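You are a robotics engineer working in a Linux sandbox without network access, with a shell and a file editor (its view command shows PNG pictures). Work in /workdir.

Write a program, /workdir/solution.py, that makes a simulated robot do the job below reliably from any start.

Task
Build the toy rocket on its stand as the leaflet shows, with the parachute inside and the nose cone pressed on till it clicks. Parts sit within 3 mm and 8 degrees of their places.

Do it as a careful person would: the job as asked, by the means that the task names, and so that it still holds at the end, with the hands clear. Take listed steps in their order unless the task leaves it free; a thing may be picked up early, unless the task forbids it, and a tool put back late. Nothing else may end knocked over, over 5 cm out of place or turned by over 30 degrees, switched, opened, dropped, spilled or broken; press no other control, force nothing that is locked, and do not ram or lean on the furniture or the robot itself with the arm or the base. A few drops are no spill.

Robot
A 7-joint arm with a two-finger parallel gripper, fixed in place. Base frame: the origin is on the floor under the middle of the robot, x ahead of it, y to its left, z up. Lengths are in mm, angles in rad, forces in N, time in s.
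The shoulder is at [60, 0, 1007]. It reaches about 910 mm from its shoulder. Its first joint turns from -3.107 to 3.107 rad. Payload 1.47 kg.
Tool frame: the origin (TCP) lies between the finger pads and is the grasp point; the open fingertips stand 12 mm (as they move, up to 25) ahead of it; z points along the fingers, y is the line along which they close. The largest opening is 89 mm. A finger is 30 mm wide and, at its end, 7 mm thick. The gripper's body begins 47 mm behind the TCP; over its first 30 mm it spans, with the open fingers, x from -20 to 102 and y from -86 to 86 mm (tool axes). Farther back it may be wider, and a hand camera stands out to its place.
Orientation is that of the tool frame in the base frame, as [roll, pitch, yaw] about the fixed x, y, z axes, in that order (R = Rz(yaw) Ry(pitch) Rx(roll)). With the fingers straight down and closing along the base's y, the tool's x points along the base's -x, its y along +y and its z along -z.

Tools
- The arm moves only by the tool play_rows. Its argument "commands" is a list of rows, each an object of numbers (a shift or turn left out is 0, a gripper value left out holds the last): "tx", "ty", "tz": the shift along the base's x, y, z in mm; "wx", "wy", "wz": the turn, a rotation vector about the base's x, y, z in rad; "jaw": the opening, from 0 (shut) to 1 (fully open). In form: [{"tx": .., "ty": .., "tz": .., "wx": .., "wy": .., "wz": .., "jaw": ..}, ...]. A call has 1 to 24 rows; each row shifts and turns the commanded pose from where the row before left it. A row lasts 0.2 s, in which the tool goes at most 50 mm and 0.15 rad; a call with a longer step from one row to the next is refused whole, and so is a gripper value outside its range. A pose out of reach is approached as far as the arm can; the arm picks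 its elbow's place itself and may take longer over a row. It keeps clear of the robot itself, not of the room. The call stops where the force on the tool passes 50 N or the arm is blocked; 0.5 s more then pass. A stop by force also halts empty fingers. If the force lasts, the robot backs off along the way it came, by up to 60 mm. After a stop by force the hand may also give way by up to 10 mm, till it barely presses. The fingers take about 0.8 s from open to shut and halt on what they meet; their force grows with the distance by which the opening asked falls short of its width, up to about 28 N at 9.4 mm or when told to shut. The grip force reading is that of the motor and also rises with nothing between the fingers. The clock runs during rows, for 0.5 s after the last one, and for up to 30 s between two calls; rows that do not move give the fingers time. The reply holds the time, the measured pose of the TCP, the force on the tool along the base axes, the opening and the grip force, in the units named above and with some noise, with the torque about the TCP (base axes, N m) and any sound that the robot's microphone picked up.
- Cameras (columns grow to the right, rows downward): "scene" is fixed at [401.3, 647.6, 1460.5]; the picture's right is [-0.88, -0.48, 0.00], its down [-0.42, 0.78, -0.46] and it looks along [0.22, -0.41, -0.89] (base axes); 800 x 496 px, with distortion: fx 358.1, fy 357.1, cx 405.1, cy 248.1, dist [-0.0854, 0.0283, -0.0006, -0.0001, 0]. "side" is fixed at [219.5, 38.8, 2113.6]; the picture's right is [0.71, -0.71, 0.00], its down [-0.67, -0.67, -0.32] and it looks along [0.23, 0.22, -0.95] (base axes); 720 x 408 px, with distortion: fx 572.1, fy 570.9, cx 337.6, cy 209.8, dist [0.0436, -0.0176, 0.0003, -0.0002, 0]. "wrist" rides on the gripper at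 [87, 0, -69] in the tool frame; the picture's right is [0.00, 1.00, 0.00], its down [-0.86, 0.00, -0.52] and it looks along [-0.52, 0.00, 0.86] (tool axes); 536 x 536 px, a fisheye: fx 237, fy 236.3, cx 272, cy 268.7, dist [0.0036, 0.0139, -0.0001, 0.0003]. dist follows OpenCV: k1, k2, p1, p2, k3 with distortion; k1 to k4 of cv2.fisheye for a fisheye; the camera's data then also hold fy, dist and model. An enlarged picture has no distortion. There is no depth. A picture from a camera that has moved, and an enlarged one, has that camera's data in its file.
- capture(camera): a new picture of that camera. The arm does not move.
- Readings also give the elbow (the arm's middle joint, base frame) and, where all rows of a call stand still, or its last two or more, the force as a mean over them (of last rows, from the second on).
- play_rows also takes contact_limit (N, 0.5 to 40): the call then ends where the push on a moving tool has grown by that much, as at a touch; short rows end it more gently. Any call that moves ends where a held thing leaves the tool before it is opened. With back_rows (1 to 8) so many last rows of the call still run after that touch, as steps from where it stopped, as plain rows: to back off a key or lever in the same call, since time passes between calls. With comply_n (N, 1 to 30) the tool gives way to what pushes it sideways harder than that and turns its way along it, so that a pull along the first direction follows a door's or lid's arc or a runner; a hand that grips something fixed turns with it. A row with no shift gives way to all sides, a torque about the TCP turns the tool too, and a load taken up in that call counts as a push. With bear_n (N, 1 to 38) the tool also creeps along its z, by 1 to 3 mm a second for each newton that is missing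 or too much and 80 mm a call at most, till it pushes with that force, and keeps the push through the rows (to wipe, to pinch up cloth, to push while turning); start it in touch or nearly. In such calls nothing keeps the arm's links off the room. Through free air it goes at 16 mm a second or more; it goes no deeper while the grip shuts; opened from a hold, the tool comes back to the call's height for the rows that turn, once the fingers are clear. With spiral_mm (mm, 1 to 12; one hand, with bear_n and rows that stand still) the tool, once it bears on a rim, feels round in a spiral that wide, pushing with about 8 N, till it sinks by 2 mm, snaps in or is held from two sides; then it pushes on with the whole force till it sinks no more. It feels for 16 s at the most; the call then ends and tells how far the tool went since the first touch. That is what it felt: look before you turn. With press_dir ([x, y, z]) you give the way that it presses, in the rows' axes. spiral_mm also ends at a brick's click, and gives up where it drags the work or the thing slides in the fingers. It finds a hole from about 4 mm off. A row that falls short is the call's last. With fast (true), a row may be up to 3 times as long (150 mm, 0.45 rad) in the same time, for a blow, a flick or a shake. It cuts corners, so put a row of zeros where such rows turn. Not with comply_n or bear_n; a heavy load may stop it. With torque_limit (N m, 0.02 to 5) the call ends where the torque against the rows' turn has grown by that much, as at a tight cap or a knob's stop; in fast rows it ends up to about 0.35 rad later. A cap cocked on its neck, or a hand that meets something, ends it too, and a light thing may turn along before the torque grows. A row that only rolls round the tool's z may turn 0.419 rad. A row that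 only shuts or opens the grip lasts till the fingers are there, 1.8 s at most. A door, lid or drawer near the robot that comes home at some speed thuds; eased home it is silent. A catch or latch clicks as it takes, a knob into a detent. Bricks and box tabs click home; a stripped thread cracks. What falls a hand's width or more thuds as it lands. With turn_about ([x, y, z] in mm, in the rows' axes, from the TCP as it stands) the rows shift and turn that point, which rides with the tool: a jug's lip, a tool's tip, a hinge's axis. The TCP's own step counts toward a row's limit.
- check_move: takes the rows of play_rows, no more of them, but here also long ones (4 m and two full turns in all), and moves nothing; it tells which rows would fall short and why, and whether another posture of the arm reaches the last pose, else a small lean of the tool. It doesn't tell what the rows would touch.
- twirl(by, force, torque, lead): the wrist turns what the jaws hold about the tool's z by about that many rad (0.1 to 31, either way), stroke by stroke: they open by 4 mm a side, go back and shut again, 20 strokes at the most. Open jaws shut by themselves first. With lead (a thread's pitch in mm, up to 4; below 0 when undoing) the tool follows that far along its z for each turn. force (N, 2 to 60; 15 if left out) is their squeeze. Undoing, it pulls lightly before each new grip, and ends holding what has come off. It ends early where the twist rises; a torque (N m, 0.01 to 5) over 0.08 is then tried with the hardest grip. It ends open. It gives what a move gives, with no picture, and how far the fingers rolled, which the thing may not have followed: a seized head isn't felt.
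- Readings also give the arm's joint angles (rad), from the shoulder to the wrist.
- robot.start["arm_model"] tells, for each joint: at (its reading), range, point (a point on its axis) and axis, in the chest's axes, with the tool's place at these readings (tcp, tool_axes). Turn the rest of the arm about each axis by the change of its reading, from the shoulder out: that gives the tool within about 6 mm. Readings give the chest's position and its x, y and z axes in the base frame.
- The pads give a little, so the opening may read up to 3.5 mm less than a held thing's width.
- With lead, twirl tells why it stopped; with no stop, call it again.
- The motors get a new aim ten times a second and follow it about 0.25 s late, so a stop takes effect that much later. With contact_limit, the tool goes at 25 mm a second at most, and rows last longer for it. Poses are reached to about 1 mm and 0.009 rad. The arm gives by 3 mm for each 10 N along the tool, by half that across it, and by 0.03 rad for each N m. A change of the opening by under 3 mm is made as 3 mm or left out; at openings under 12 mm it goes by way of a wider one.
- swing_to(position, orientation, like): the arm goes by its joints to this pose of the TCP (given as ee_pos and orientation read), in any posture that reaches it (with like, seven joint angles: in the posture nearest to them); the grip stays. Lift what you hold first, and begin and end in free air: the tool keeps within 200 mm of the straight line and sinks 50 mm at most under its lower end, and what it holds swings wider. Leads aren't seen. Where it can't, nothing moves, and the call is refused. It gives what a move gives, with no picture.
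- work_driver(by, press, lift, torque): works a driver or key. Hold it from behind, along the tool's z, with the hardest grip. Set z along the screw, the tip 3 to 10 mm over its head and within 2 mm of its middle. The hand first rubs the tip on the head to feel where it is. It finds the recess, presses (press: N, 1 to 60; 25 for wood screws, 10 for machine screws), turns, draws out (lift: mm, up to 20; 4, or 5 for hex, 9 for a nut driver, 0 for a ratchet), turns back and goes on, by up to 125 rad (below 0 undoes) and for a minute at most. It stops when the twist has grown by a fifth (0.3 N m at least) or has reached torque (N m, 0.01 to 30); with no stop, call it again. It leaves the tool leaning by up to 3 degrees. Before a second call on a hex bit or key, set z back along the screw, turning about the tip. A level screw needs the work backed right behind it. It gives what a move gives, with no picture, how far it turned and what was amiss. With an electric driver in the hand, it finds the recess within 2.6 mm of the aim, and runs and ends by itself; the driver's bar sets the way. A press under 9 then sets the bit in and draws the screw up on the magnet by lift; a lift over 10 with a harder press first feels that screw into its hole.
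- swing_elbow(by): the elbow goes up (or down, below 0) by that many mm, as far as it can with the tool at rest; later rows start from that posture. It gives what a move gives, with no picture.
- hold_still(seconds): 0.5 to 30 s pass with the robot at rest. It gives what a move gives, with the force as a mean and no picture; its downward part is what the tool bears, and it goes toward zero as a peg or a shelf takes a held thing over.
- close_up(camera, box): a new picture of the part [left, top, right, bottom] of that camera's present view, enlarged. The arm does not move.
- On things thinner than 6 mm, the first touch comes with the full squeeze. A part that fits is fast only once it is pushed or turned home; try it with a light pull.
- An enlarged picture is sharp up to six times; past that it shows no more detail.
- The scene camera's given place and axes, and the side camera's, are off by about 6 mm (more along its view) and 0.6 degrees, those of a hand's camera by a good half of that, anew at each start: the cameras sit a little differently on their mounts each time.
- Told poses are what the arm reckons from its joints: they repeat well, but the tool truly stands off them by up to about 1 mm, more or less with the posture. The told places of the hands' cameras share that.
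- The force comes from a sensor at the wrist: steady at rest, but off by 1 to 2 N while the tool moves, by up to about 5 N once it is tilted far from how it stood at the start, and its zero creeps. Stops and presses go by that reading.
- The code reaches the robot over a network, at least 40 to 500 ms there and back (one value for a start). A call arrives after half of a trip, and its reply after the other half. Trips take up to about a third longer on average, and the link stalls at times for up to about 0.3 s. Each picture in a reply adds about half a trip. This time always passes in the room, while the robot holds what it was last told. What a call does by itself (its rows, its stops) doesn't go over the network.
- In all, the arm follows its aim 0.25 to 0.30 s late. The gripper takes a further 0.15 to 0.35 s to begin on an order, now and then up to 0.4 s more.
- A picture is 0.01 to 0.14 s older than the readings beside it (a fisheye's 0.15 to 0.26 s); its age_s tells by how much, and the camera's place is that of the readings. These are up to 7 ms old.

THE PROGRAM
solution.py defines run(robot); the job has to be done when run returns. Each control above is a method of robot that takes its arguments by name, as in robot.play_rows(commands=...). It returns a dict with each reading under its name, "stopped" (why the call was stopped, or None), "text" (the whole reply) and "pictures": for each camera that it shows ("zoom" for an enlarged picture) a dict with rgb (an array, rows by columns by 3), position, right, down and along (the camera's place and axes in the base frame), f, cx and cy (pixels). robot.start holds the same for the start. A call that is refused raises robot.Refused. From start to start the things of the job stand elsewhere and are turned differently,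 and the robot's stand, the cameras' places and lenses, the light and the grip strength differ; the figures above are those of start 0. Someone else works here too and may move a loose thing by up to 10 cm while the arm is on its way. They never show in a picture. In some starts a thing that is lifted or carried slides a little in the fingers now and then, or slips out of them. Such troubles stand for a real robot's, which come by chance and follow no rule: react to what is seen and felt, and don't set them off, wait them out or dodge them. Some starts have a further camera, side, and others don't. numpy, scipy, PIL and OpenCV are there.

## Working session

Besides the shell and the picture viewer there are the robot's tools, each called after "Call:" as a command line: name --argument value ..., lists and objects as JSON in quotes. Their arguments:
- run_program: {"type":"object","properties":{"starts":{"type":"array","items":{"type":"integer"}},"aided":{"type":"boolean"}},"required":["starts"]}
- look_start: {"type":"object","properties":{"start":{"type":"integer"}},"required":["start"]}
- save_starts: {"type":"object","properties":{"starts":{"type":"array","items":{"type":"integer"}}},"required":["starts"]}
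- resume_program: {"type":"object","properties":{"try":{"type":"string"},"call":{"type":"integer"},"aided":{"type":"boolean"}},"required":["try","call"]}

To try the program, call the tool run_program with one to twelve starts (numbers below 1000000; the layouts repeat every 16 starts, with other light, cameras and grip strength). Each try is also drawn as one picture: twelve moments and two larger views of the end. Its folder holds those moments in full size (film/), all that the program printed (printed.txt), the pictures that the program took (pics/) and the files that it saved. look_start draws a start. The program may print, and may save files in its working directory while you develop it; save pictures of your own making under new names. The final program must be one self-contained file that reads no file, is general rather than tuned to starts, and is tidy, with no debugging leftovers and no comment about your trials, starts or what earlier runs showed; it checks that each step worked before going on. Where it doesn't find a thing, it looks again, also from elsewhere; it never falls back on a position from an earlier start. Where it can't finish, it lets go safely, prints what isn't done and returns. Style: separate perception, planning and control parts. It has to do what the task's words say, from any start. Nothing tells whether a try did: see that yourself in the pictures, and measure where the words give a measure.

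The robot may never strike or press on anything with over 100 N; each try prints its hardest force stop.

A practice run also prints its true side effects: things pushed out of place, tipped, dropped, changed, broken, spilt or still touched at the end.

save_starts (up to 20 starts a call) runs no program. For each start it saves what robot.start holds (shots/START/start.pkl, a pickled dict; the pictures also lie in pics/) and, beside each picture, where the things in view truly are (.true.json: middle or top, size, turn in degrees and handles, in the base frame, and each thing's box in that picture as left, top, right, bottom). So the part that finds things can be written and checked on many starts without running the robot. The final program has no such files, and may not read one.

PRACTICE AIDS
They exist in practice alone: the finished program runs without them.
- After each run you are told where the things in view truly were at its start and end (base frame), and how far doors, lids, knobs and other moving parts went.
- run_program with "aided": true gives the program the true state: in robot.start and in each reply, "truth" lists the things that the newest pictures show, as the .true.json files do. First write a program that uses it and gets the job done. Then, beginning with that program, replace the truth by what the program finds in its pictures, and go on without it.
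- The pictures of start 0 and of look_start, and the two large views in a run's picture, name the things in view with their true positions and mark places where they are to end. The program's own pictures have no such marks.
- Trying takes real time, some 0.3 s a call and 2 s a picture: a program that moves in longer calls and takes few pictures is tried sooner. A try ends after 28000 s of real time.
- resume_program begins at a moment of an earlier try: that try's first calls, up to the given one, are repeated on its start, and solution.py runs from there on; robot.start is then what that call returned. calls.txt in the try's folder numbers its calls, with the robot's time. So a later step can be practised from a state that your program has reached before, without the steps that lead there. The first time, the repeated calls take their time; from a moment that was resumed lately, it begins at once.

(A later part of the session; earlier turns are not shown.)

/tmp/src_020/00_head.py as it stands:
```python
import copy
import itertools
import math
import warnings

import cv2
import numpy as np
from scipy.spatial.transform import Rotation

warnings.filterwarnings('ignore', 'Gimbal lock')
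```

```bash
cd /workdir/dev && wc -l src/*.py && cat src/00_head.py src/10_geometry.py src/20_parts.py
```

```text
    12 src/00_head.py
   181 src/10_geometry.py
   256 src/20_parts.py
   208 src/30_camera.py
   170 src/40_survey.py
   147 src/45_refine.py
   107 src/50_kinematics.py
   360 src/60_plan.py
   165 src/70_arm.py
   631 src/80_job.py
  2237 total
import copy
import itertools
import math
import warnings

import cv2
import numpy as np
from scipy.optimize import least_squares
from scipy.spatial.transform import Rotation

warnings.filterwarnings('ignore', 'Gimbal lock')

# ======================================================================================
# Geometry
# ======================================================================================

UP = np.array([0.0, 0.0, 1.0])


def unit(v):
    v = np.asarray(v, float)
    return v / np.maximum(np.linalg.norm(v, axis=-1, keepdims=True), 1e-12)


def turn(vector):
    """Rotation matrix of a rotation vector."""
    return Rotation.from_rotvec(np.asarray(vector, float)).as_matrix()


def turn_vector(matrix):
    return Rotation.from_matrix(matrix).as_rotvec()


def heading(angle):
    return np.array([math.cos(angle), math.sin(angle), 0.0])


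def bearing(v):
    return math.atan2(v[1], v[0])


def wrap(angle, period=2 * math.pi):
    return (angle + period / 2) % period - period / 2


def angle_between(a, b):
    return math.acos(float(np.clip(unit(a) @ unit(b), -1, 1)))


def align(a, b):
    """The smallest rotation that takes direction a to direction b."""
    return turn(unit(np.cross(a, b)) * angle_between(a, b))


class Pose:
    """A rigid transform. `a @ b` chains two of them, `a(points)` maps points."""

    def __init__(self, R=None, p=(0, 0, 0)):
        self.R = np.eye(3) if R is None else np.asarray(R, float)
        self.p = np.array(p, float)

    @staticmethod
    def upright(x, y, z, yaw=0.0):
        return Pose(turn(UP * yaw), (x, y, z))

    def __matmul__(self, other):
        return Pose(self.R @ other.R, self(other.p))

    def __call__(self, points):
        return np.asarray(points, float) @ self.R.T + self.p

    def inv(self):
        return Pose(self.R.T, -self.R.T @ self.p)

    def shifted(self, step):
        return Pose(self.R, self.p + step)

    def turned(self, rotation, about=None):
        about = self.p if about is None else about
        return Pose(rotation @ self.R, about + rotation @ (self.p - about))

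    def between(self, other, share):
        rotation = turn(share * turn_vector(other.R @ self.R.T))
        return Pose(rotation @ self.R, self.p + share * (other.p - self.p))

    @property
    def yaw(self):
        return bearing(self.R[:, 0])

    @property
    def axis(self):
        return self.R[:, 2]


class Shape:
    """A part as a camera sees it: sharp edges, a turned outline, and faces that hide things."""

    def __init__(self, roughness=0.0):
        self.roughness = roughness      # how far (mm) the true edges may stray from the drawn ones
        self.points = np.zeros((0, 3))
        self.tangents = np.zeros((0, 3))
        self.profile = np.zeros((0, 4))
        self.faces = np.zeros((0, 3, 3))

    def _add(self, points, tangents):
        self.points = np.vstack([self.points, points])
        self.tangents = np.vstack([self.tangents, tangents])
        return self

    def line(self, a, b, step=1.0):
        a, b = np.array(a, float), np.array(b, float)
        count = max(2, int(round(np.linalg.norm(b - a) / step)))
        share = (np.arange(count)[:, None] + 0.5) / count
        return self._add(a + share * (b - a), np.tile(unit(b - a), (count, 1)))

    def chain(self, corners, step=1.0, closed=False):
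        corners = list(corners) + ([corners[0]] if closed else [])
        for a, b in zip(corners, corners[1:]):
            self.line(a, b, step)
        return self

    def ring(self, radius, z, count=72, start=0.0, span=2 * math.pi):
        a = start + span * (np.arange(count) + 0.5) / count
        c, s = np.cos(a), np.sin(a)
        return self._add(np.c_[radius * c, radius * s, z + 0 * a], np.c_[-s, c, 0 * a])

    def flank(self, profile, step=1.5):
        """A turned surface (radius, height; rising) whose outline depends on the view."""
        profile = np.array(profile, float)
        normals = unit(np.diff(profile, axis=0)[:, ::-1] * [1, -1])
        for a, b, normal in zip(profile, profile[1:], normals):
            count = max(1, int(round(np.linalg.norm(b - a) / step)))
            share = (np.arange(count)[:, None] + 0.5) / count
            self.profile = np.vstack([self.profile, np.c_[a + share * (b - a), np.tile(normal, (count, 1))]])
        for corner, below, above in zip(profile[1:], normals, normals[1:]):
            fan = unit(np.linspace(below, above, 14)[1:-1])
            self.profile = np.vstack([self.profile, np.c_[np.tile(corner, (len(fan), 1)), fan]])
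        return self

    def _loft(self, low, high):
        low, high = np.array(low, float), np.array(high, float)
        after_low, after_high = np.roll(low, -1, 0), np.roll(high, -1, 0)
        self.faces = np.concatenate([self.faces, np.stack([low, after_low, high], 1),
                                     np.stack([high, after_low, after_high], 1)])

    def turned_solid(self, profile, sides=20):
        a = np.arange(sides) * 2 * math.pi / sides
        rings = [np.c_[r * np.cos(a), r * np.sin(a), z + 0 * a] for r, z in profile]
        for low, high in zip(rings, rings[1:]):
            self._loft(low, high)
        return self

    def prism(self, low, high):
        """A convex solid between two polygons."""
        self._loft(low, high)
        for cap in (low, high):
            fan = [[cap[0], b, c] for b, c in zip(cap[1:], cap[2:])]
            self.faces = np.concatenate([self.faces, np.array(fan, float)])
        return self

    def box(self, x, y, z):
        base = [(x[0], y[0]), (x[1], y[0]), (x[1], y[1]), (x[0], y[1])]
        return self.prism([(*c, z[0]) for c in base], [(*c, z[1]) for c in base])

    def outline(self, eye):
        """Points and tangents of all edges, hidden ones included, for an eye in the part's frame."""
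        points, tangents = [self.points], [self.tangents]
        r, z, nr, nz = self.profile.T
        cosine = (r - nz * (eye[2] - z) / np.maximum(nr, 1e-6)) / max(math.hypot(eye[0], eye[1]), 1e-6)
        ok = np.abs(cosine) < 0.97
        for side in (-1, 1):
            a = bearing(eye) + side * np.arccos(cosine[ok])
            p = np.c_[r[ok] * np.cos(a), r[ok] * np.sin(a), z[ok]]
            normal = np.c_[nr[ok] * np.cos(a), nr[ok] * np.sin(a), nz[ok]]
            points.append(p)
            tangents.append(unit(np.cross(normal, p - eye)))
        return np.vstack(points), np.vstack(tangents)


def hidden(eye, points, faces, slack=0.4):
    """Which points lie behind one of the triangles, seen from the eye."""
    if not len(faces) or not len(points):
        return np.zeros(len(points), bool)
    a, b, c = (faces - eye).transpose(1, 0, 2)
    ab, bc, ca = np.cross(a, b), np.cross(b, c), np.cross(c, a)
    volume = np.einsum('ij,ij->i', ab, c)
    keep = np.abs(volume) > 1e-6
    rays = (points - eye).astype(np.float32)
    u, v, w = (rays @ (m[keep] / volume[keep, None]).T.astype(np.float32) for m in (ab, bc, ca))
    beyond = 1 + slack / np.linalg.norm(rays, axis=1, keepdims=True)
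    return ((u >= 0) & (v >= 0) & (w >= 0) & (u + v + w > beyond)).any(1)


# ======================================================================================
# The kit and the hand, measured in mm
# ======================================================================================

TABLE = 740.0                       # height of the table's top
QUARTER = math.pi / 2


class Solid:
    """A box, or the cylinder along z that just fits into it, for collision tests."""

    def __init__(self, x, y, z, turned=False, pose=None):
        self.spans = np.array([x, y, z], float)
        self.turned = turned
        self.pose = pose or Pose()
        self.skins = {}

    @staticmethod
    def cylinder(radius, low, high):
        return Solid((-radius, radius), (-radius, radius), (low, high), turned=True)

    def at(self, pose):
        other = copy.copy(self)
        other.pose = pose @ self.pose
        return other

    def distance(self, points):
        half = (self.spans[:, 1] - self.spans[:, 0]) / 2
        q = np.abs((points - self.pose.p) @ self.pose.R - self.spans.mean(1))
        if self.turned:
            q, half = np.stack([np.hypot(q[..., 0], q[..., 1]), q[..., 2]], -1), half[1:]
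        q = q - half
        return np.linalg.norm(np.maximum(q, 0), axis=-1) + np.minimum(q.max(-1), 0)

    def skin(self, step):
        """Points on the surface, about `step` apart."""
        if step not in self.skins:
            ticks = [np.linspace(a, b, max(2, math.ceil((b - a) / step) + 1)) for a, b in self.spans]
            if self.turned:
                size = self.spans[0, 1]
                around = np.linspace(0, 2 * math.pi, max(12, math.ceil(2 * math.pi * size / step)), endpoint=False)
                points = [size * heading(a) + UP * z for a in around for z in ticks[2]] + [UP * z for z in self.spans[2]]
            else:
                grid = np.stack(np.meshgrid(*ticks), -1).reshape(-1, 3)
                points = grid[((grid == self.spans[:, 0]) | (grid == self.spans[:, 1])).any(1)]
            self.skins[step] = np.array(points)
        return self.pose(self.skins[step])


class Part:
    """A kind of thing: its looks, its bulk, and the ways in which it can rest on the table."""

    def __init__(self, name, shape, solids, colour, period=0.0, lying=()):
        """`lying` gives, for each way to lie, the direction that points up and the centre's height."""
        self.name, self.shape, self.solids, self.colour = name, shape, solids, colour
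        self.period = period        # the turn about its z that leaves it as it was; 0 if round
        self.skin = np.vstack([solid.skin(9.0) for solid in solids])
        self.centre = (self.skin.min(0) + self.skin.max(0)) / 2
        self.height = self.skin[:, 2].max()
        self.rests = [Pose(None, -self.centre * [1, 1, 0])]
        self.rests += [Pose(align(up, UP), UP * height - align(up, UP) @ self.centre) for up, height in lying]

    def distance(self, points):
        return np.min([solid.distance(points) for solid in self.solids], axis=0)

    def levelled(self, pose):
        """The pose, set squarely on the table if it is nearly so."""
        up, centre = pose.R[2], pose(self.centre)
        for rest in self.rests:
            spin = 0 if self.period > QUARTER else bearing(up) - bearing(rest.R[2])
            level, sink = turn(UP * spin) @ rest.R[2], centre[2] - TABLE - rest(self.centre)[2]
            if angle_between(up, level) < 0.1 and abs(sink) < 4:
                return pose.turned(align(pose.R @ level, UP), centre).shifted(-UP * sink)
        return pose


def make_stand():
    def square(half, z):
        return [(half, half, z), (-half, half, z), (-half, -half, z), (half, -half, z)]
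    foot, neck, tip = square(4, 26), square(4, 51.7), square(2.33, 56)
    shape = Shape().ring(60, 12, 100).ring(58, 14, 100).ring(60, 3.7, 60).ring(17, 25.2, 50).ring(16.4, 26, 50)
    for corners in (foot, neck, tip):
        shape.chain(corners, 0.7, closed=True)
    for corners in zip(foot, neck, tip):
        shape.chain(corners)
    shape.prism(foot, neck).prism(neck, tip)
    shape.turned_solid([(0, 0), (60, 0), (60, 12), (58, 14), (17, 14), (17, 25.2), (16.4, 26), (0, 26)])
    solids = [Solid.cylinder(60, 0, 14), Solid.cylinder(17, 14, 26), Solid.cylinder(5, 26, 56)]
    return Part('stand', shape, solids, 'dark', QUARTER)


def make_tail():
    shape, rim, gap = Shape(), 20.93, math.asin(1.75 / 21)
    mouth = [(rim, -1.75), (16.92, -1.75), (16.92, -4.25), (12.05, -4.25),
             (12.05, 4.25), (16.92, 4.25), (16.92, 1.75), (rim, 1.75)]
    for k in range(4):
        slot = Pose.upright(0, 0, 0, k * QUARTER)
        shape.chain(slot([(x, y, 56) for x, y in mouth]), 0.8)
        shape.chain(slot([(rim, -1.75, 56), (rim, -1.75, 4), (rim, 1.75, 4), (rim, 1.75, 56)]), 2.0)
        shape.ring(21, 56, 18, k * QUARTER + gap, QUARTER - 2 * gap)
    shape.ring(21, 0.5, 60).ring(11.5, 71, 36).ring(10, 73, 48)
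    shape.flank([(21, 0), (21, 56)], 2.0).flank([(11.5, 56), (11.5, 71)])
    shape.turned_solid([(0, 0), (20.9, 0), (20.9, 56), (11.4, 56), (11.4, 71), (9.9, 73), (0, 73)], 24)
    solids = [Solid.cylinder(21, 0, 56), Solid.cylinder(11.5, 56, 73)]
    return Part('tail section', shape, solids, 'dark', QUARTER, [((1, 0, 0), 21)])


def make_fin():
    """The origin is under the free face of the bar that runs in the slot; x points to the fin's tip."""
    bar, half, plate, top = 4.12, 3.82, 1.46, 51.2
    outline = [(bar, top), (10.45, top), (47.5, 19.65), (47.5, 0), (bar, 0)]
    shape = Shape(0.05)
    for s in (-1, 1):
        shape.chain([(x, s * plate, z) for x, z in outline])
        shape.chain([(bar, s * plate, top), (bar, s * half, top), (0, s * half, top), (0, s * half, 2.6),
                     (1.2, s * 2.8, 0)])
        shape.line((bar, s * half, top), (bar, s * half, 2.6))
    for x, y, z in ((0, half, top), (1.2, 2.8, 0), (47.5, plate, 19.65), (47.5, plate, 0), (bar, half, top)):
        shape.line((x, -y, z), (x, y, z), 0.25)
    shape.prism(*[[(x, y, z) for x, z in outline] for y in (0.03 - plate, plate - 0.03)])
    shape.box((0.03, bar - 0.03), (0.03 - half, half - 0.03), (2.6, top))
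    solids = [Solid((0, 11), (-4, 4), (0, top)), Solid((11, 30), (-2, 2), (0, 44)), Solid((30, 47.5), (-2, 2), (0, 29))]
    return Part('fin', shape, solids, 'red', 2 * math.pi, [((-0.054, side, 0), 2.75) for side in (-1, 1)])


def make_tube():
    shape = Shape().ring(21, 0.5, 60).ring(21, 18.3, 60).ring(21, 83.5, 60).ring(21, 94.6, 80)
    shape.ring(17.8, 94.4, 80).ring(17.8, 83.4, 50).flank([(21, 0.5), (21, 94.6)], 2.0)
    shape.turned_solid([(0, 0), (20.9, 0), (20.9, 94.6), (17.9, 94.4), (17.9, 18), (0, 18)], 24)
    return Part('body tube', shape, [Solid.cylinder(21, 0, 95)], 'white', 0, [((1, 0, 0), 21)])


def make_parachute():
    shape = Shape(0.5).ring(15.3, 2, 40).ring(14.8, 61.8, 60).ring(16, 28.5, 40).ring(15.7, 33.5, 40)
    shape.flank([(15.55, 2), (15.55, 60)], 2.0)
    shape.turned_solid([(0, 2), (15.2, 2), (15.2, 60), (14.5, 61.8), (0, 61.8)])
    return Part('parachute', shape, [Solid.cylinder(16, 0, 62)], 'orange', 0, [((1, 0, 0), 16)])


def make_nose():
    plug = [(16, 0), (17.5, 1.9), (17.5, 12)]
    ogive = [(21, 12), (21, 28), (19.6, 41), (16.2, 53.3), (10.4, 65.3), (2.7, 74)]
    shape = Shape(0.1).ring(16, 0, 60).ring(21, 12, 72).ring(2.7, 74, 12).flank(plug, 1.0).flank(ogive, 1.0)
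    shape.turned_solid([(0, 0)] + [(r - 0.1, z) for r, z in plug + ogive] + [(0, 74)])
    solids = [Solid.cylinder(17.5, 0, 12), Solid.cylinder(21, 12, 42), Solid.cylinder(17, 42, 60),
              Solid.cylinder(9, 60, 74)]
    return Part('nose cone', shape, solids, 'red', 0, [((1, 0, -0.15), 19.3)])


FIN_PLACES = [Pose(None, (x - 21.75, y, 12)) for x in (-42, 42) for y in (-32, 32)]


def make_holder():
    shape = Shape().chain([(-85, -60, 12), (85, -60, 12), (85, 60, 12), (-85, 60, 12)], 3.0, closed=True)
    solids = [Solid((-85, 85), (-60, 60), (0, 12))]
    for place in FIN_PLACES:
        x, y, _ = place.p
        solids.append(Solid((x + 12, x + 40), (y - 9, y + 9), (12, 24)))
        for side in (-1, 1):
            shape.box((x + 12, x + 40), (y + side * 1.8, y + side * 9), (12, 24))
    return Part('fin holder', shape, solids, 'wood', math.pi)


def make_leaflet():
    """The origin is the middle of the board's foot; x points from the reader to the back."""
    lean = Pose(turn([0, 0.42, 0]))
    corners = lean([(0, -210, 310), (0, -210, 0), (0, 210, 0), (0, 210, 310)])
    solids = [Solid((0, 12), (-210, 210), (0, 312), pose=lean), Solid((0, 195), (-210, 210), (0, 10)),
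              Solid((40, 150), (-210, 210), (10, 90))]
    return Part('leaflet', Shape().chain(corners, 6.0), solids, 'white', math.pi)


STAND, TAIL, FIN, TUBE = make_stand(), make_tail(), make_fin(), make_tube()
PARACHUTE, NOSE, HOLDER, LEAFLET = make_parachute(), make_nose(), make_holder(), make_leaflet()

FULL_OPENING = 88.8
CAMERA_MOUNT = Pose(Rotation.from_euler('zy', [QUARTER, -0.5438]).as_matrix(), (86.7, 0, -70))


def finger_setback(width):
    """The fingers swing on links, so their tips draw back as they open."""
    return 55 - math.sqrt(55 ** 2 - (width / 2 - 9.16) ** 2)


def fingertip(width):
    return 23.2 - finger_setback(width)


def hand_shape(width):
    """The fingers' outline and the faces of the hand that block the camera's view (tool frame)."""
    shape, back = Shape(), finger_setback(width)
    for side in (-1, 1):
        finger = Pose(np.diag([1, side, 1]), (0, side * width / 2, -back))
        for a, b in (((16.25, 2.2, 21.16), (16.25, 6.6, 21.16)), ((16.25, 6.88, 18), (16.25, 6.88, 7)),
                     ((8.26, 13.83, 10), (8.26, 13.83, -12)), ((8.26, 9, 12.15), (8.26, 13.3, 12.15)),
                     ((12, -0.06, 22.35), (-12, -0.06, 22.35)), ((-14.2, -0.06, 20), (-14.2, -0.06, -10))):
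            shape.line(finger(a), finger(b), 0.6)
        for x, y, z in (((-14.1, 14.1), (0.05, 1.6), (-13, 22.2)), ((-16.1, 16.1), (1.6, 6.8), (-15, 21.1)),
                        ((-8.2, 8.2), (6.8, 13.7), (-15, 12)), ((-16, 16), (1.6, 26), (-50, -15))):
            shape.box(x, side * (width / 2 + np.array(y)), np.array(z) - back)
    return shape.box((-20, 22), (-52, 52), (-90, -46))


def hand_solids(width):
    """The fingers, and the rest of the hand with the wrist (tool frame)."""
    tip, half = fingertip(width), width / 2
    fingers, rest = [], []
    for side in (-1, 1):
        def span(a, b):
            return sorted((side * a, side * b))
        fingers.append(Solid((-16.3, 16.3), span(half, half + 7), (tip - 38, tip)))
        fingers.append(Solid((-9, 9), span(half + 7, half + 14), (tip - 38, tip - 10)))
        rest.append(Solid((-17, 17), span(half + 2, half + 22), (tip - 54, tip - 38)))
        rest.append(Solid((-17, 17), span(min(half + 2, 20), half + 38), (-80, tip - 54)))
    rest += [Solid((-20, 22), (-52, 52), (-80, -47)), Solid((-38, 38), (-52, 52), (-150, -80)),
             Solid((-14, 14), (-14, 14), (-16, 14), pose=CAMERA_MOUNT), Solid((38, 80), (-6, 6), (-125, -80)),
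             Solid((-62, -38), (-20, 20), (-135, -78)), Solid.cylinder(46, -290, -150)]
    return fingers, rest


class Thing:
    """A part at a pose. `slack` is by how much that pose may be off."""

    def __init__(self, part, pose=None, slack=8.0):
        self.part, self.pose, self.slack = part, pose, slack
        self.home = False                   # whether it is known to sit fully in its place on the rocket
        self.base = self.place = None       # what it sits on, and its seated pose in that thing's frame
        self.trail = None                   # where it was last known to be, while its pose is unknown
        self.misses = []                    # the grips on it that have failed

    @property
    def root(self):
        return self.base.root if self.base else self

    @property
    def centre(self):
        return self.pose(self.part.centre)

    @property
    def levelled(self):
        """Its pose, given that what carries it rests on the table."""
        root = self.root
        return root.part.levelled(root.pose) @ root.pose.inv() @ self.pose

    @property
    def upright(self):
        return self.pose.axis[2] > 0.9

    @property
    def solids(self):
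        return [solid.at(self.pose) for solid in self.part.solids]

    @property
    def faces(self):
        return self.pose(self.part.shape.faces)
```

```bash
cd /workdir/dev && cat src/80_job.py
```

```text
# ======================================================================================
# The job: what is known, and how the hand gets about
# ======================================================================================

class Bench:
    """What is known about the table and the things on it."""

    def __init__(self):
        self.table = None
        self.leaflet, self.holder, self.stand, self.tail, self.tube, self.parachute, self.nose = (
            Thing(part) for part in (LEAFLET, HOLDER, STAND, TAIL, TUBE, PARACHUTE, NOSE))
        self.fins = [Thing(FIN) for _ in FIN_PLACES]
        self.held = None                    # the thing in the fingers,
        self.grip = self.offset = None      # how it was taken, and its pose in the tool frame

    def things(self, *left_out):
        """All things whose place is known, but for the one in the fingers and those named."""
        everything = [self.leaflet, self.holder, *self.fins, self.stand, self.nose, self.parachute, self.tail, self.tube]
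        return [t for t in everything if t.pose is not None and t is not self.held and t not in left_out]

    def family(self, thing):
        """A thing with all that it sits on and carries."""
        return [other for other in self.things() if other.root is thing.root]

    def stocked_fins(self):
        """The fins that are in the holder, or may be."""
        return [fin for fin in self.fins if fin.base is self.holder or fin.pose is None]

    def note(self, thing, pose, slack=1.0):
        """Takes down a thing's pose. Its family goes along with it, unless it is a mere fin."""
        if thing.pose is not None and thing.part is not FIN:
            move = pose @ thing.pose.inv()
            for other in self.family(thing):
                other.pose, other.slack = move @ other.pose, slack
        thing.pose, thing.slack = pose, slack

    @staticmethod
    def lose(thing):
        """Takes down that a thing is no longer where it was."""
        thing.trail = thing.centre * [1, 1, 0] + UP * TABLE
        thing.pose, thing.base, thing.home, thing.misses = None, None, False, []


class Mover:
    """Takes the hand through free air."""

    def __init__(self, arm, planner, bench):
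        self.arm, self.planner, self.bench = arm, planner, bench

    def hand(self):
        held = self.bench.held
        return Hand(self.arm.width, self.bench.offset(held.part.skin) if held else None)

    def check(self, stopped=None):
        """Raises Trouble if the held thing is gone or a move was cut short."""
        arm, bench, thing = self.arm, self.bench, self.bench.held
        if thing and stopped:
            arm.wait(1.0)
        if thing and arm.width < 0.5 * bench.grip.width:
            bench.held, thing.pose = None, arm.pose @ bench.offset
            bench.lose(thing)
            raise Trouble(f'the {thing.part.name} slipped out of the fingers')
        if stopped:
            raise Trouble(f'a move was stopped: {stopped}')

    def slide(self, goal, speed, **options):
        self.check(self.arm.slide(goal, speed, **options))

    def travel(self, goal, opening=None, headroom=HEADROOM):
        arm, obstacles = self.arm, Obstacles(self.bench.things())
        if opening is not None and not self.bench.held and abs(opening - arm.width) > 3:
            arm.set_jaws(opening)
        for by_joints, height, margin in ((headroom > 0, headroom, 14), (False, headroom, 14), (True, 0, 4), (False, 0, 4)):
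            legs = self.planner.route(arm.joints, arm.stance, goal, self.hand(), obstacles, height, by_joints, margin)
            if legs is not None and self.follow(legs):
                return
        raise Trouble('there is no free way')

    def follow(self, legs):
        """Goes along a route. Returns False if the robot refuses its swing."""
        arm = self.arm
        for stance, posture in legs:
            if posture is None:
                self.check(arm.play(blend(arm.stance, stance, 35), rest=1 + (stance is legs[-1][0])))
                continue
            if self.bench.held:         # a swing is too brisk for carrying, and only rights the elbow afterwards
                stopped = arm.play(self.planner.kinematics.sweep(arm.joints, posture, 35))
                self.check(stopped != OUT_OF_REACH and stopped)
                if not stopped and np.abs(arm.joints - posture).max() < 0.2:
                    continue
            try:
                stopped = arm.swing(pose_of(stance), posture)
            except Trouble:
                return False
            self.check(stopped)
        return True


# ======================================================================================
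# The job: looking
# ======================================================================================

class Scout:
    """Moves the hand camera about to find and measure things."""

    def __init__(self, mover, eyes):
        self.mover, self.eyes = mover, eyes
        self.arm, self.planner, self.bench = mover.arm, mover.planner, mover.bench
        self.stations = []

    @staticmethod
    def station(angle):
        """A pose high over the table, looking outward and down."""
        return pose_of([*(SHOULDER + 430 * heading(angle))[:2], TABLE + 310, 0, -0.6, 0])

    def overview(self):
        picture, bench = self.eyes.whole(), self.bench
        fingers, rest = hand_solids(self.arm.width)
        solids = fingers + rest[:5] + (Thing(bench.held.part, bench.offset).solids if bench.held else [])
        return Overview(picture, [solid.at(self.arm.pose) for solid in solids])

    def screens(self, tool, *left_out):
        """The faces that may hide a thing from the camera."""
        bench = self.bench
        faces = [tool(hand_shape(self.arm.width).faces)] + [thing.faces for thing in bench.things(*left_out)]
        return faces + ([(tool @ bench.offset)(bench.held.part.shape.faces)] if bench.held else [])

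    def survey(self):
        """Looks over the table from above and finds what is on it."""
        arm, bench = self.arm, self.bench
        arm.slide(raised(arm.aim, max(0, TABLE + 320 - arm.aim.p[2])), 30, opening=FULL_OPENING)
        first = float(np.clip(azimuth(arm.pose.p), -1.6, 1.6))
        for angle in (first, first / 2, 0, 1, -1):
            arm.swing(self.station(angle), self.planner.kinematics.posture(self.station(angle)))
            self.eyes.calibrate()
            views = [self.overview()]
            corners = TableTop(views).corners
            if corners is not None:
                break
        else:
            raise Trouble('the table was not found')
        middle = azimuth(np.r_[corners.mean(0), 0])
        self.stations = [self.station(middle + math.copysign(1, angle - middle) * k) for k in (0.45, 0, -0.45)]
        for station in self.stations:
            self.mover.travel(station)
            self.eyes.calibrate()
            views.append(self.overview())
        bench.table = TableTop(views)
        bench.note(bench.leaflet, find_leaflet(views, bench.table)[0], 10)
        for thing in (bench.holder, bench.stand, bench.nose, bench.parachute, bench.tail, bench.tube):
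            score, pose = Evidence(thing.part, views, bench.things()).search(bench.table)[0]
            if score > 0.2:
                bench.note(thing, pose, 8)
            if thing is bench.holder and thing.pose is not None:
                self.stock([thing.pose @ place for place in FIN_PLACES], 8)

    def stock(self, poses, slack):
        """Takes down that the holder has fins at these poses."""
        bench = self.bench
        fins = sorted(bench.stocked_fins(), key=lambda fin: fin.base is None)
        for fin, pose in itertools.zip_longest(fins, poses):
            if pose is not None:
                fin.base, fin.pose, fin.slack = bench.holder, pose, slack
            elif fin.base:
                bench.lose(fin)

    def look_at(self, point):
        self.mover.travel(self.planner.lookout(point, self.mover.hand(), Obstacles(self.bench.things())), FULL_OPENING)

    def measure(self, thing, reach, rough=False):
        """Fits a thing in an enlarged picture. Tells whether it is there."""
        bench = self.bench
        picture, tool = self.eyes.close(thing.pose(thing.part.skin), reach + 4)
        pose, share = fit_resting(thing.part, thing.levelled, picture, self.screens(tool, thing), reach, rough)
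        if share < 0.5:
            return False
        if thing is bench.holder:
            ways = [pose, spun(pose, math.pi)] if thing.slack > 2 else [pose]
            screens = self.screens(tool, *bench.family(thing))
            pose, fins = fit_fins(ways, picture, screens, len(bench.stocked_fins()))
        bench.note(thing, pose)
        if thing is bench.holder:
            self.stock(fins, 1.0)
        return True

    def study(self, thing):
        """Fits a thing that may lie anyhow, in enlarged pictures from two sides. Tells whether it is there."""
        bench, part, sightings = self.bench, thing.part, []
        if part in (HOLDER, STAND):
            self.look_at(thing.centre)
            return self.measure(thing, 14, True)
        aside = 80 * heading(azimuth(thing.centre) + QUARTER)
        for point in sorted([thing.centre + aside, thing.centre - aside], key=lambda p: np.linalg.norm(p - self.arm.pose.p)):
            self.look_at(point)
            picture, tool = self.eyes.close(thing.pose(part.skin), 22)
            sightings.append(Sighting(part.shape, picture, self.screens(tool, thing)))
        pose, share = fit_fallen(part, thing.pose, sightings, distractions(part, bench.things(thing)))
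        if share > 0.5:
            bench.note(thing, part.levelled(pose))
        return share > 0.5

    def review(self):
        """Checks in a whole picture that the loose things nearby are where they were. Returns those that aren't."""
        bench, view, gone = self.bench, self.overview(), []
        for thing in bench.things(bench.leaflet):
            if thing.base is None and math.hypot(*(thing.centre - view.picture.pose.p)[:2]) < 330:
                score, seen = Evidence(thing.part, [view], bench.things(thing)).score(thing.pose)
                if seen > 0.5 and score < 0.15:
                    gone.append(thing)
        return gone

    def inspect(self, thing):
        """Goes over a loose thing and measures it, and looks for whatever has moved around there."""
        if thing.pose is not None:
            self.look_at(thing.centre)
            gone = [other for other in self.review() if other is not thing]
            there = self.measure(thing, 14, True)
            for other in gone:
                self.locate(other)
            if there:
                return
        if not self.locate(thing):
            raise Trouble(f'the {thing.part.name} was not found')

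    def locate(self, thing):
        """Looks for a thing that is not where it was: from near there, then from all over. Tells if it was found."""
        bench, views, tried, before = self.bench, [], [], thing.pose
        others = bench.things(*bench.family(thing))
        if before is None and thing.trail is not None:
            self.look_at(thing.trail)
        stations = sorted(self.stations, key=lambda pose: np.linalg.norm(pose.p - self.arm.pose.p))
        for station in [None] + stations:
            if station:
                self.mover.travel(station, FULL_OPENING)
            views.append(self.overview())
            for score, pose in Evidence(thing.part, views, others).search(bench.table)[:2]:
                centre = pose(thing.part.centre)
                if score > (0.15 if station is stations[-1] else 0.3) and all(np.linalg.norm(centre - p) > 15 for p in tried):
                    tried.append(centre)
                    bench.note(thing, pose, 8)
                    if self.study(thing):
                        return True
        if before is None:
            thing.pose = None
        else:
            bench.note(thing, before, 8)
        return False

    def fit_grip(self, *points):
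        """Measures how the held part sits in the fingers, in a picture that also shows these points.

        Returns that picture and the tool's pose.
        """
        bench, part = self.bench, self.bench.held.part
        low = (self.arm.pose @ bench.offset)(part.skin[part.skin[:, 2] < 60])
        picture, tool = self.eyes.close(np.vstack([low, *points]), 6)
        offset, share = fit_held(part, bench.offset, picture.seen_in(tool), self.arm.width, -tool.R[2])
        if share > 0.4:
            change = np.linalg.norm(offset(part.skin) - bench.offset(part.skin), axis=1).max()
            bench.offset = offset
            if change > 5:
                raise Trouble(f'the {part.name} has slid in the fingers')
        return picture, tool

    def check_grip(self):
        held = self.arm.pose @ self.bench.offset
        self.fit_grip(held(self.bench.held.part.skin) - UP * 25)

    def sight(self, base, place):
        """Measures the held part and its base in one picture. Returns the tool's pose that seats the part."""
        bench, part = self.bench, self.bench.held.part
        picture, tool = self.fit_grip(base.pose(base.part.skin[base.part.skin[:, 2] > base.part.height - 45]))
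        pose, share = fit_resting(base.part, base.levelled, picture, self.screens(tool, base), 5, False)
        if share < 0.5:
            base.root.slack = 8
            raise Trouble(f'the {base.part.name} is not where it was')
        bench.note(base, pose)
        seat = base.pose @ place
        if not part.period:
            seat = spun(seat, (seat.inv() @ tool @ bench.offset).yaw)
        return seat @ bench.offset.inv()

    def height_over_seat(self, thing):
        """How far above its seat a fitted part stands, or None if it is not seen there."""
        seat, depth = thing.base.pose @ thing.place, FITTINGS[thing.part].depth
        skin = seat(thing.part.skin)
        picture, tool = self.eyes.close(np.vstack([skin, skin + UP * (thing.pose.p[2] - seat.p[2])]), 8)
        height, share = fit_height(thing.part, seat, depth, picture, self.screens(tool, thing))
        if share < 0.45:
            return None
        thing.pose = raised(seat, height if height > 4 else 0)
        return height


# ======================================================================================
# The job: handling
# ======================================================================================

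GIVE = 0.15         # mm by which the arm yields to a newton across the tool


class Fitter:
    """Picks parts up, and fits them by feel."""

    def __init__(self, scout):
        self.scout, self.mover = scout, scout.mover
        self.arm, self.planner, self.bench = scout.arm, scout.planner, scout.bench
        self.free = np.zeros(3)     # the force that is read while nothing is touched

    @property
    def load(self):
        return self.arm.force - self.free

    def touch(self, depth):
        """Feels its way down by up to `depth` mm, till the hand or what it holds just bears on something."""
< truncated lines 317-339 >
...   if not grip.width - 4 < arm.width < grip.width + 2.5 or arm.width < 1.4:
            arm.set_jaws(grip.opening)
            raise Trouble(f'the fingers did not close on the {thing.part.name}')
        bench.held, bench.grip, bench.offset = thing, grip, grip.shut.inv().shifted(slip)
        thing.base, thing.misses = None, []
        self.mover.slide(planner.lifted(thing, arm.aim), 6)

    def thread_fin(self, seated, foot):
        """Feels the held fin into its slot.

        The slot's neck and lips have no lead-in, so the fin is drawn across the neck and eased inward.
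        """
        axes, way, touch = (seated @ self.bench.offset).R, 0, 1.0
        for _ in range(36):
            error, force = (self.arm.pose(foot) - seated(foot)) @ axes, self.load @ axes
            inside = FITTINGS[FIN].depth - error[2]
            print('  inside', round(inside, 1), error.round(2)[:2], force.round(1))
            if force[2] < 1.8:
                if inside > touch + 3.5:
                    return
                step = [GIVE * force[0], GIVE * force[1] * (inside > touch + 0.5), min(-1.3, inside)]
            elif abs(force[0]) > 0.45 * force[2]:
                step = [1.5 * GIVE * force[0], 0, 0]
            else:
                if way * error[1] > 1.6 or way * force[1] < -3.5:
                    way = -way
                way, touch = way or -math.copysign(1, error[1]), inside
                step = [GIVE * force[0] - 0.2, 0.55 * way, 0.7 * (force[2] > 4.5)]
            self.mover.slide(self.arm.aim.shifted(axes @ step), 1.5, rest=2)
        raise Trouble('the fin did not go into its slot')

    def lower(self, point, floor, most, seat=True, click=False):
        """Takes a point of the tool frame down to the height `floor`, giving way sideways where it is guided.

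        With `seat`, it goes on till it bears firmly there; with `click`, till it has clicked too. It never
        pushes much harder than `most`. Returns how far above the floor it has ended.
        """
        arm, last = self.arm, math.inf
        if arm.pose(point)[2] - floor > 3 and self.load[2] < 2:
            arm.slide(raised(arm.aim, floor + 0.5 - arm.pose(point)[2]), 3, contact_limit=6, rest=2)
            self.mover.check()
        for _ in range(45):
            left, force = arm.pose(point)[2] - floor, self.load
            print('  press', round(left, 2), force.round(1))
            firm = arm.clicked if click else left < 2.5 and force[2] > 5 and last - left < 0.4
            if firm or force[2] > most or left < (-4 if seat else 1.5):
                break
            last = left
            self.mover.slide(arm.aim.shifted(GIVE * force * [1, 1, 0] - UP * (2 + click)), 1.5, rest=2)
        if force[2] > 2:
            self.mover.slide(raised(arm.aim, 0.45 * (force[2] - 1)), 2, rest=0)
        return left

    def let_go(self, pose):
        """Opens the fingers and draws them back; the thing stays at `pose`."""
        thing = self.bench.held
        self.arm.set_jaws(self.bench.grip.width + RELEASE_SPARE)
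        self.bench.held, thing.pose = None, pose
        self.mover.slide(backed(self.arm.aim, 45), 12)

    def insert(self, base, place):
        """Fits the held part on its base and lets go. Tells whether it was felt to reach its seat."""
        arm, bench, thing = self.arm, self.bench, self.bench.held
        fitting = FITTINGS[thing.part]
        hover = self.planner.hover(base.pose @ place @ bench.offset.inv(), place, base)
        self.mover.travel(raised(hover, 25))
        self.scout.check_grip()
        try:
            self.mover.slide(hover, 5, contact_limit=4)
            seated, foot = self.scout.sight(base, place), bench.offset.p
            short = self.planner.shortfall(thing.part, bench.offset.inv(), base)
            if short is None:
                raise Trouble(f'the fingers are in the way of the {thing.part.name}')
            thing.place = base.pose.inv() @ seated @ bench.offset
            if thing.part is FIN:
                seated = seated.shifted(-0.4 * (seated @ bench.offset).R[:, 0])
            over = raised(seated, fitting.depth + 3)
            self.mover.slide(raised(seated, max(arm.aim.p[2] - seated.p[2], base.part.height - place.p[2] + 6)), 8, rest=0)
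            self.mover.slide(over, 5, rest=2, contact_limit=4)
            arm.settle(over, foot, 0.35)
            self.free = arm.force
            if thing.part is FIN:
                self.thread_fin(seated, foot)
            left = self.lower(foot, seated(foot)[2] + short, 14, seat=not short) + short
            print(thing.part.name, 'left', round(left, 2), 'planned', short)
            if left > fitting.depth - fitting.least + 2:
                raise Trouble(f'the {thing.part.name} did not go in')
        except Trouble:
            if not bench.held:      # it may have dropped into its place
                thing.base, thing.place, thing.pose = base, place, raised(base.pose @ place, fitting.depth)
                arm.set_jaws(fitting.thickness + RELEASE_SPARE)
            arm.slide(raised(arm.aim, max(0, hover.p[2] + 25 - arm.aim.p[2])), 4)
            raise
        thing.base, thing.slack = base, base.slack
        self.let_go(raised(base.pose @ thing.place, max(left, 0)))
        return abs(left) < 2 and not short

    def push_home(self, thing, most):
        """Pushes a fitted part down with the fingertips. Tells whether it has reached its seat."""
        arm, fitting = self.arm, FITTINGS[thing.part]
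        tool = self.planner.pushing(thing, self.bench.things())
        if tool is None:
            raise Trouble(f'there is no way to push on the {thing.part.name}')
        height = (thing.base.pose @ thing.place).inv()(thing.pose.p)[2]
        self.mover.travel(raised(thing.base.pose @ thing.place @ tool, height + 25), fitting.span)
        if not self.scout.measure(thing.base if thing.part is FIN else thing, 5):
            thing.root.slack = 8
            raise Trouble(f'the {thing.part.name} is not where it was')
        tool, tip = thing.base.pose @ thing.place @ tool, UP * fingertip(fitting.span)
        self.mover.slide(raised(tool, height + 8), 6, rest=2)
        arm.settle(raised(tool, height + 8), tip, 0.6)
        self.free = arm.force
        left = self.lower(tip, tool(tip)[2], most, seat=thing.part is not PARACHUTE, click=thing.part is NOSE)
        print(thing.part.name, 'pushed, left', round(left, 2), arm.clicked)
        thing.pose = raised(thing.base.pose @ thing.place, left if left > 3 else 0)
        self.mover.slide(raised(arm.aim, 30), 10)
        return left < 3

    def put_down(self, pose):
        """Sets the held thing down at a pose on the table."""
        bench, part = self.bench, self.bench.held.part
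        self.mover.travel(self.planner.lifted(bench.held, pose @ bench.offset.inv()), headroom=HEADROOM * (part is not STAND))
        if part is not STAND:
            self.scout.check_grip()
        tool = pose @ bench.offset.inv()
        self.mover.slide(raised(tool, 5 + max(0, -self.mover.hand().height(tool))), 5, contact_limit=6)
        self.touch(10)
        self.let_go(pose)


# ======================================================================================
# The job: its steps
# ======================================================================================

class Builder:
    """Builds the rocket in the leaflet's order, and tries each step again when it goes wrong."""

    def __init__(self, robot):
        self.arm, self.bench, self.planner = Arm(robot), Bench(), Planner(Kinematics(robot.start))
        self.mover = Mover(self.arm, self.planner, self.bench)
        self.scout = Scout(self.mover, Eyes(robot, self.arm))
        self.fitter = Fitter(self.scout)

    def free_places(self, part):
        taken = [fin.place.p for fin in self.bench.fins if part is FIN and fin.base is self.bench.tail]
        return [place for place in FITTINGS[part].places if all(np.linalg.norm(place.p - p) > 5 for p in taken)]

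    def plan_placing(self, thing, grip, base):
        return self.planner.placing(thing.part, grip, base, self.free_places(thing.part), self.bench.things(thing))

    def plan_parking(self, thing, grip, width, standing):
        others = self.bench.things(thing)
        sites = self.planner.sites(thing.centre, others, self.bench.table, 160)
        return self.planner.parking(thing.part, grip, width, standing, sites, others)

    def fetch(self, things, base):
        """Picks up one of some like things: with a grip that suits its place on the base or, failing that,
        with one by which it can be stood up on the table, or at least be laid down more handily."""
        bench, scout = self.bench, self.scout
        if things[0].part is FIN and bench.stocked_fins():
            scout.inspect(bench.holder)
        known = [thing for thing in things if thing.pose is not None]
        found = [thing for thing in things if thing not in known and scout.locate(thing)]
        things = sorted(known + found, key=lambda thing: (len(thing.misses) // 2, not thing.base, not thing.upright,
                                                          -radius(thing.centre)))
        if not things:
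            raise Trouble('a part was not found')
        for thing in things:
            if not thing.base and thing not in found:
                scout.inspect(thing)
            sides = list(grips(thing))
            choices = sides + (list(pinches(thing)) if thing.part is FIN and not thing.base else [])
            grip = self.planner.picking(thing, bench.things(), sides, lambda grip: self.plan_placing(thing, grip.shut, base))
            for standing in (True, False):
                grip = grip or self.planner.picking(thing, bench.things(), choices,
                                                    lambda grip: self.plan_parking(thing, grip.shut, grip.width, standing))
            if grip:
                return self.fitter.pick(thing, grip)
        raise Trouble(f'there is no way to grip the {things[0].part.name}')

    def park(self):
        """Sets the held part down on a free spot, upright if the grip allows."""
        bench = self.bench
        bench.held.pose = self.arm.pose @ bench.offset
        for standing in (True, False):
            plan = self.plan_parking(bench.held, bench.offset.inv(), bench.grip.width, standing)
            if plan:
                return self.fitter.put_down(plan[1])
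        raise Trouble(f'there is no place for the {bench.held.part.name}')

    def place_stand(self):
        """Measures the stand and, while it is bare, brings it within easy reach if it is not."""
        bench, stand = self.bench, self.bench.stand
        if bench.held is not stand:
            self.scout.inspect(stand)
            if 330 < radius(stand.centre) < 670 or bench.tail.base:
                return
            if bench.held:
                self.park()
                self.scout.inspect(stand)
        stand.slack = 8
        sites = self.planner.sites(stand.pose.p, bench.things(stand), bench.table)
        if not sites:
            raise Trouble('there is no room for the stand within reach')
        site = Pose(stand.pose.R, sites[0])
        if not bench.held:
            hand, obstacles = Hand(30), Obstacles(bench.things(stand))
            grip = self.planner.picking(stand, bench.things(), grips(stand),
                                        lambda grip: [self.planner.strain([site @ grip.shut], hand, obstacles)])
            if grip is None:
                raise Trouble('the stand is out of reach')
            self.fitter.pick(stand, grip)
        self.fitter.put_down(site)
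        stand.slack = 8
        self.scout.inspect(stand)

    def secure(self, thing, felt_home):
        """Looks at a part that has been fitted, and pushes it home if need be."""
        height = self.scout.height_over_seat(thing)
        if height is None:
            self.scout.look_at(thing.centre)
            height = self.scout.height_over_seat(thing)
        if height is None:
            thing.root.slack = 8
            if self.scout.measure(thing.base, 5):
                self.bench.lose(thing)
            raise Trouble(f'the {thing.part.name} is not in its place')
        if thing.part is PARACHUTE:
            thing.home = height < 14
        else:
            thing.home = height < 5 and (self.arm.clicked if thing.part is NOSE else felt_home)
        if not thing.home:
            if not self.fitter.push_home(thing, 42 if thing.part in (NOSE, TUBE) else 25):
                raise Trouble(f'the {thing.part.name} does not go home')
            if thing.part is NOSE and not self.arm.clicked:
                raise Trouble('the nose cone has not clicked')
            self.secure(thing, True)

    def advance(self, things, base):
        """Gets one more of the things home on the base."""
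        bench = self.bench
        if bench.stand.slack > 2 or bench.held is bench.stand:
            self.place_stand()
        for thing in things:
            if thing.base is base and not thing.home:
                self.scout.look_at(thing.centre)
                return self.secure(thing, False)
        for _ in range(5):
            if not bench.held:
                self.fetch([thing for thing in things if not thing.home], base)
            thing, self.arm.heard = bench.held, ''
            plan = not bench.grip.by_edges and self.plan_placing(thing, bench.offset.inv(), base)
            if plan:
                return self.secure(thing, self.fitter.insert(base, plan[1]))
            self.park()
        raise Trouble(f'there is no way to fit the {things[0].part.name}')

    def persist(self, step, *arguments):
        for attempts_left in range(13, -1, -1):
            try:
                return step(*arguments)
            except Trouble as trouble:
                print('Trying again:', trouble)
                if not attempts_left:
                    raise
                if not self.bench.held:
                    self.arm.slide(backed(self.arm.aim, 30), 10)

    def build(self):
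        bench = self.bench
        self.persist(self.scout.survey)
        for things, base in (([bench.tail], bench.stand), (bench.fins, bench.tail), ([bench.tube], bench.tail),
                             ([bench.parachute], bench.tube), ([bench.nose], bench.tube)):
            for _ in things:
                self.persist(self.advance, things, base)

    def withdraw(self):
        """Puts back what the fingers still hold, and takes the hand clear."""
        if self.bench.held:
            self.park()
        self.mover.travel(self.scout.station(azimuth(self.arm.pose.p)), FULL_OPENING)


def run(robot):
    builder = Builder(robot)
    try:
        builder.build()
    except Trouble as trouble:
        print('Not done:', trouble)
    try:
        builder.withdraw()
    except Trouble as trouble:
        print('Not done:', trouble)
```

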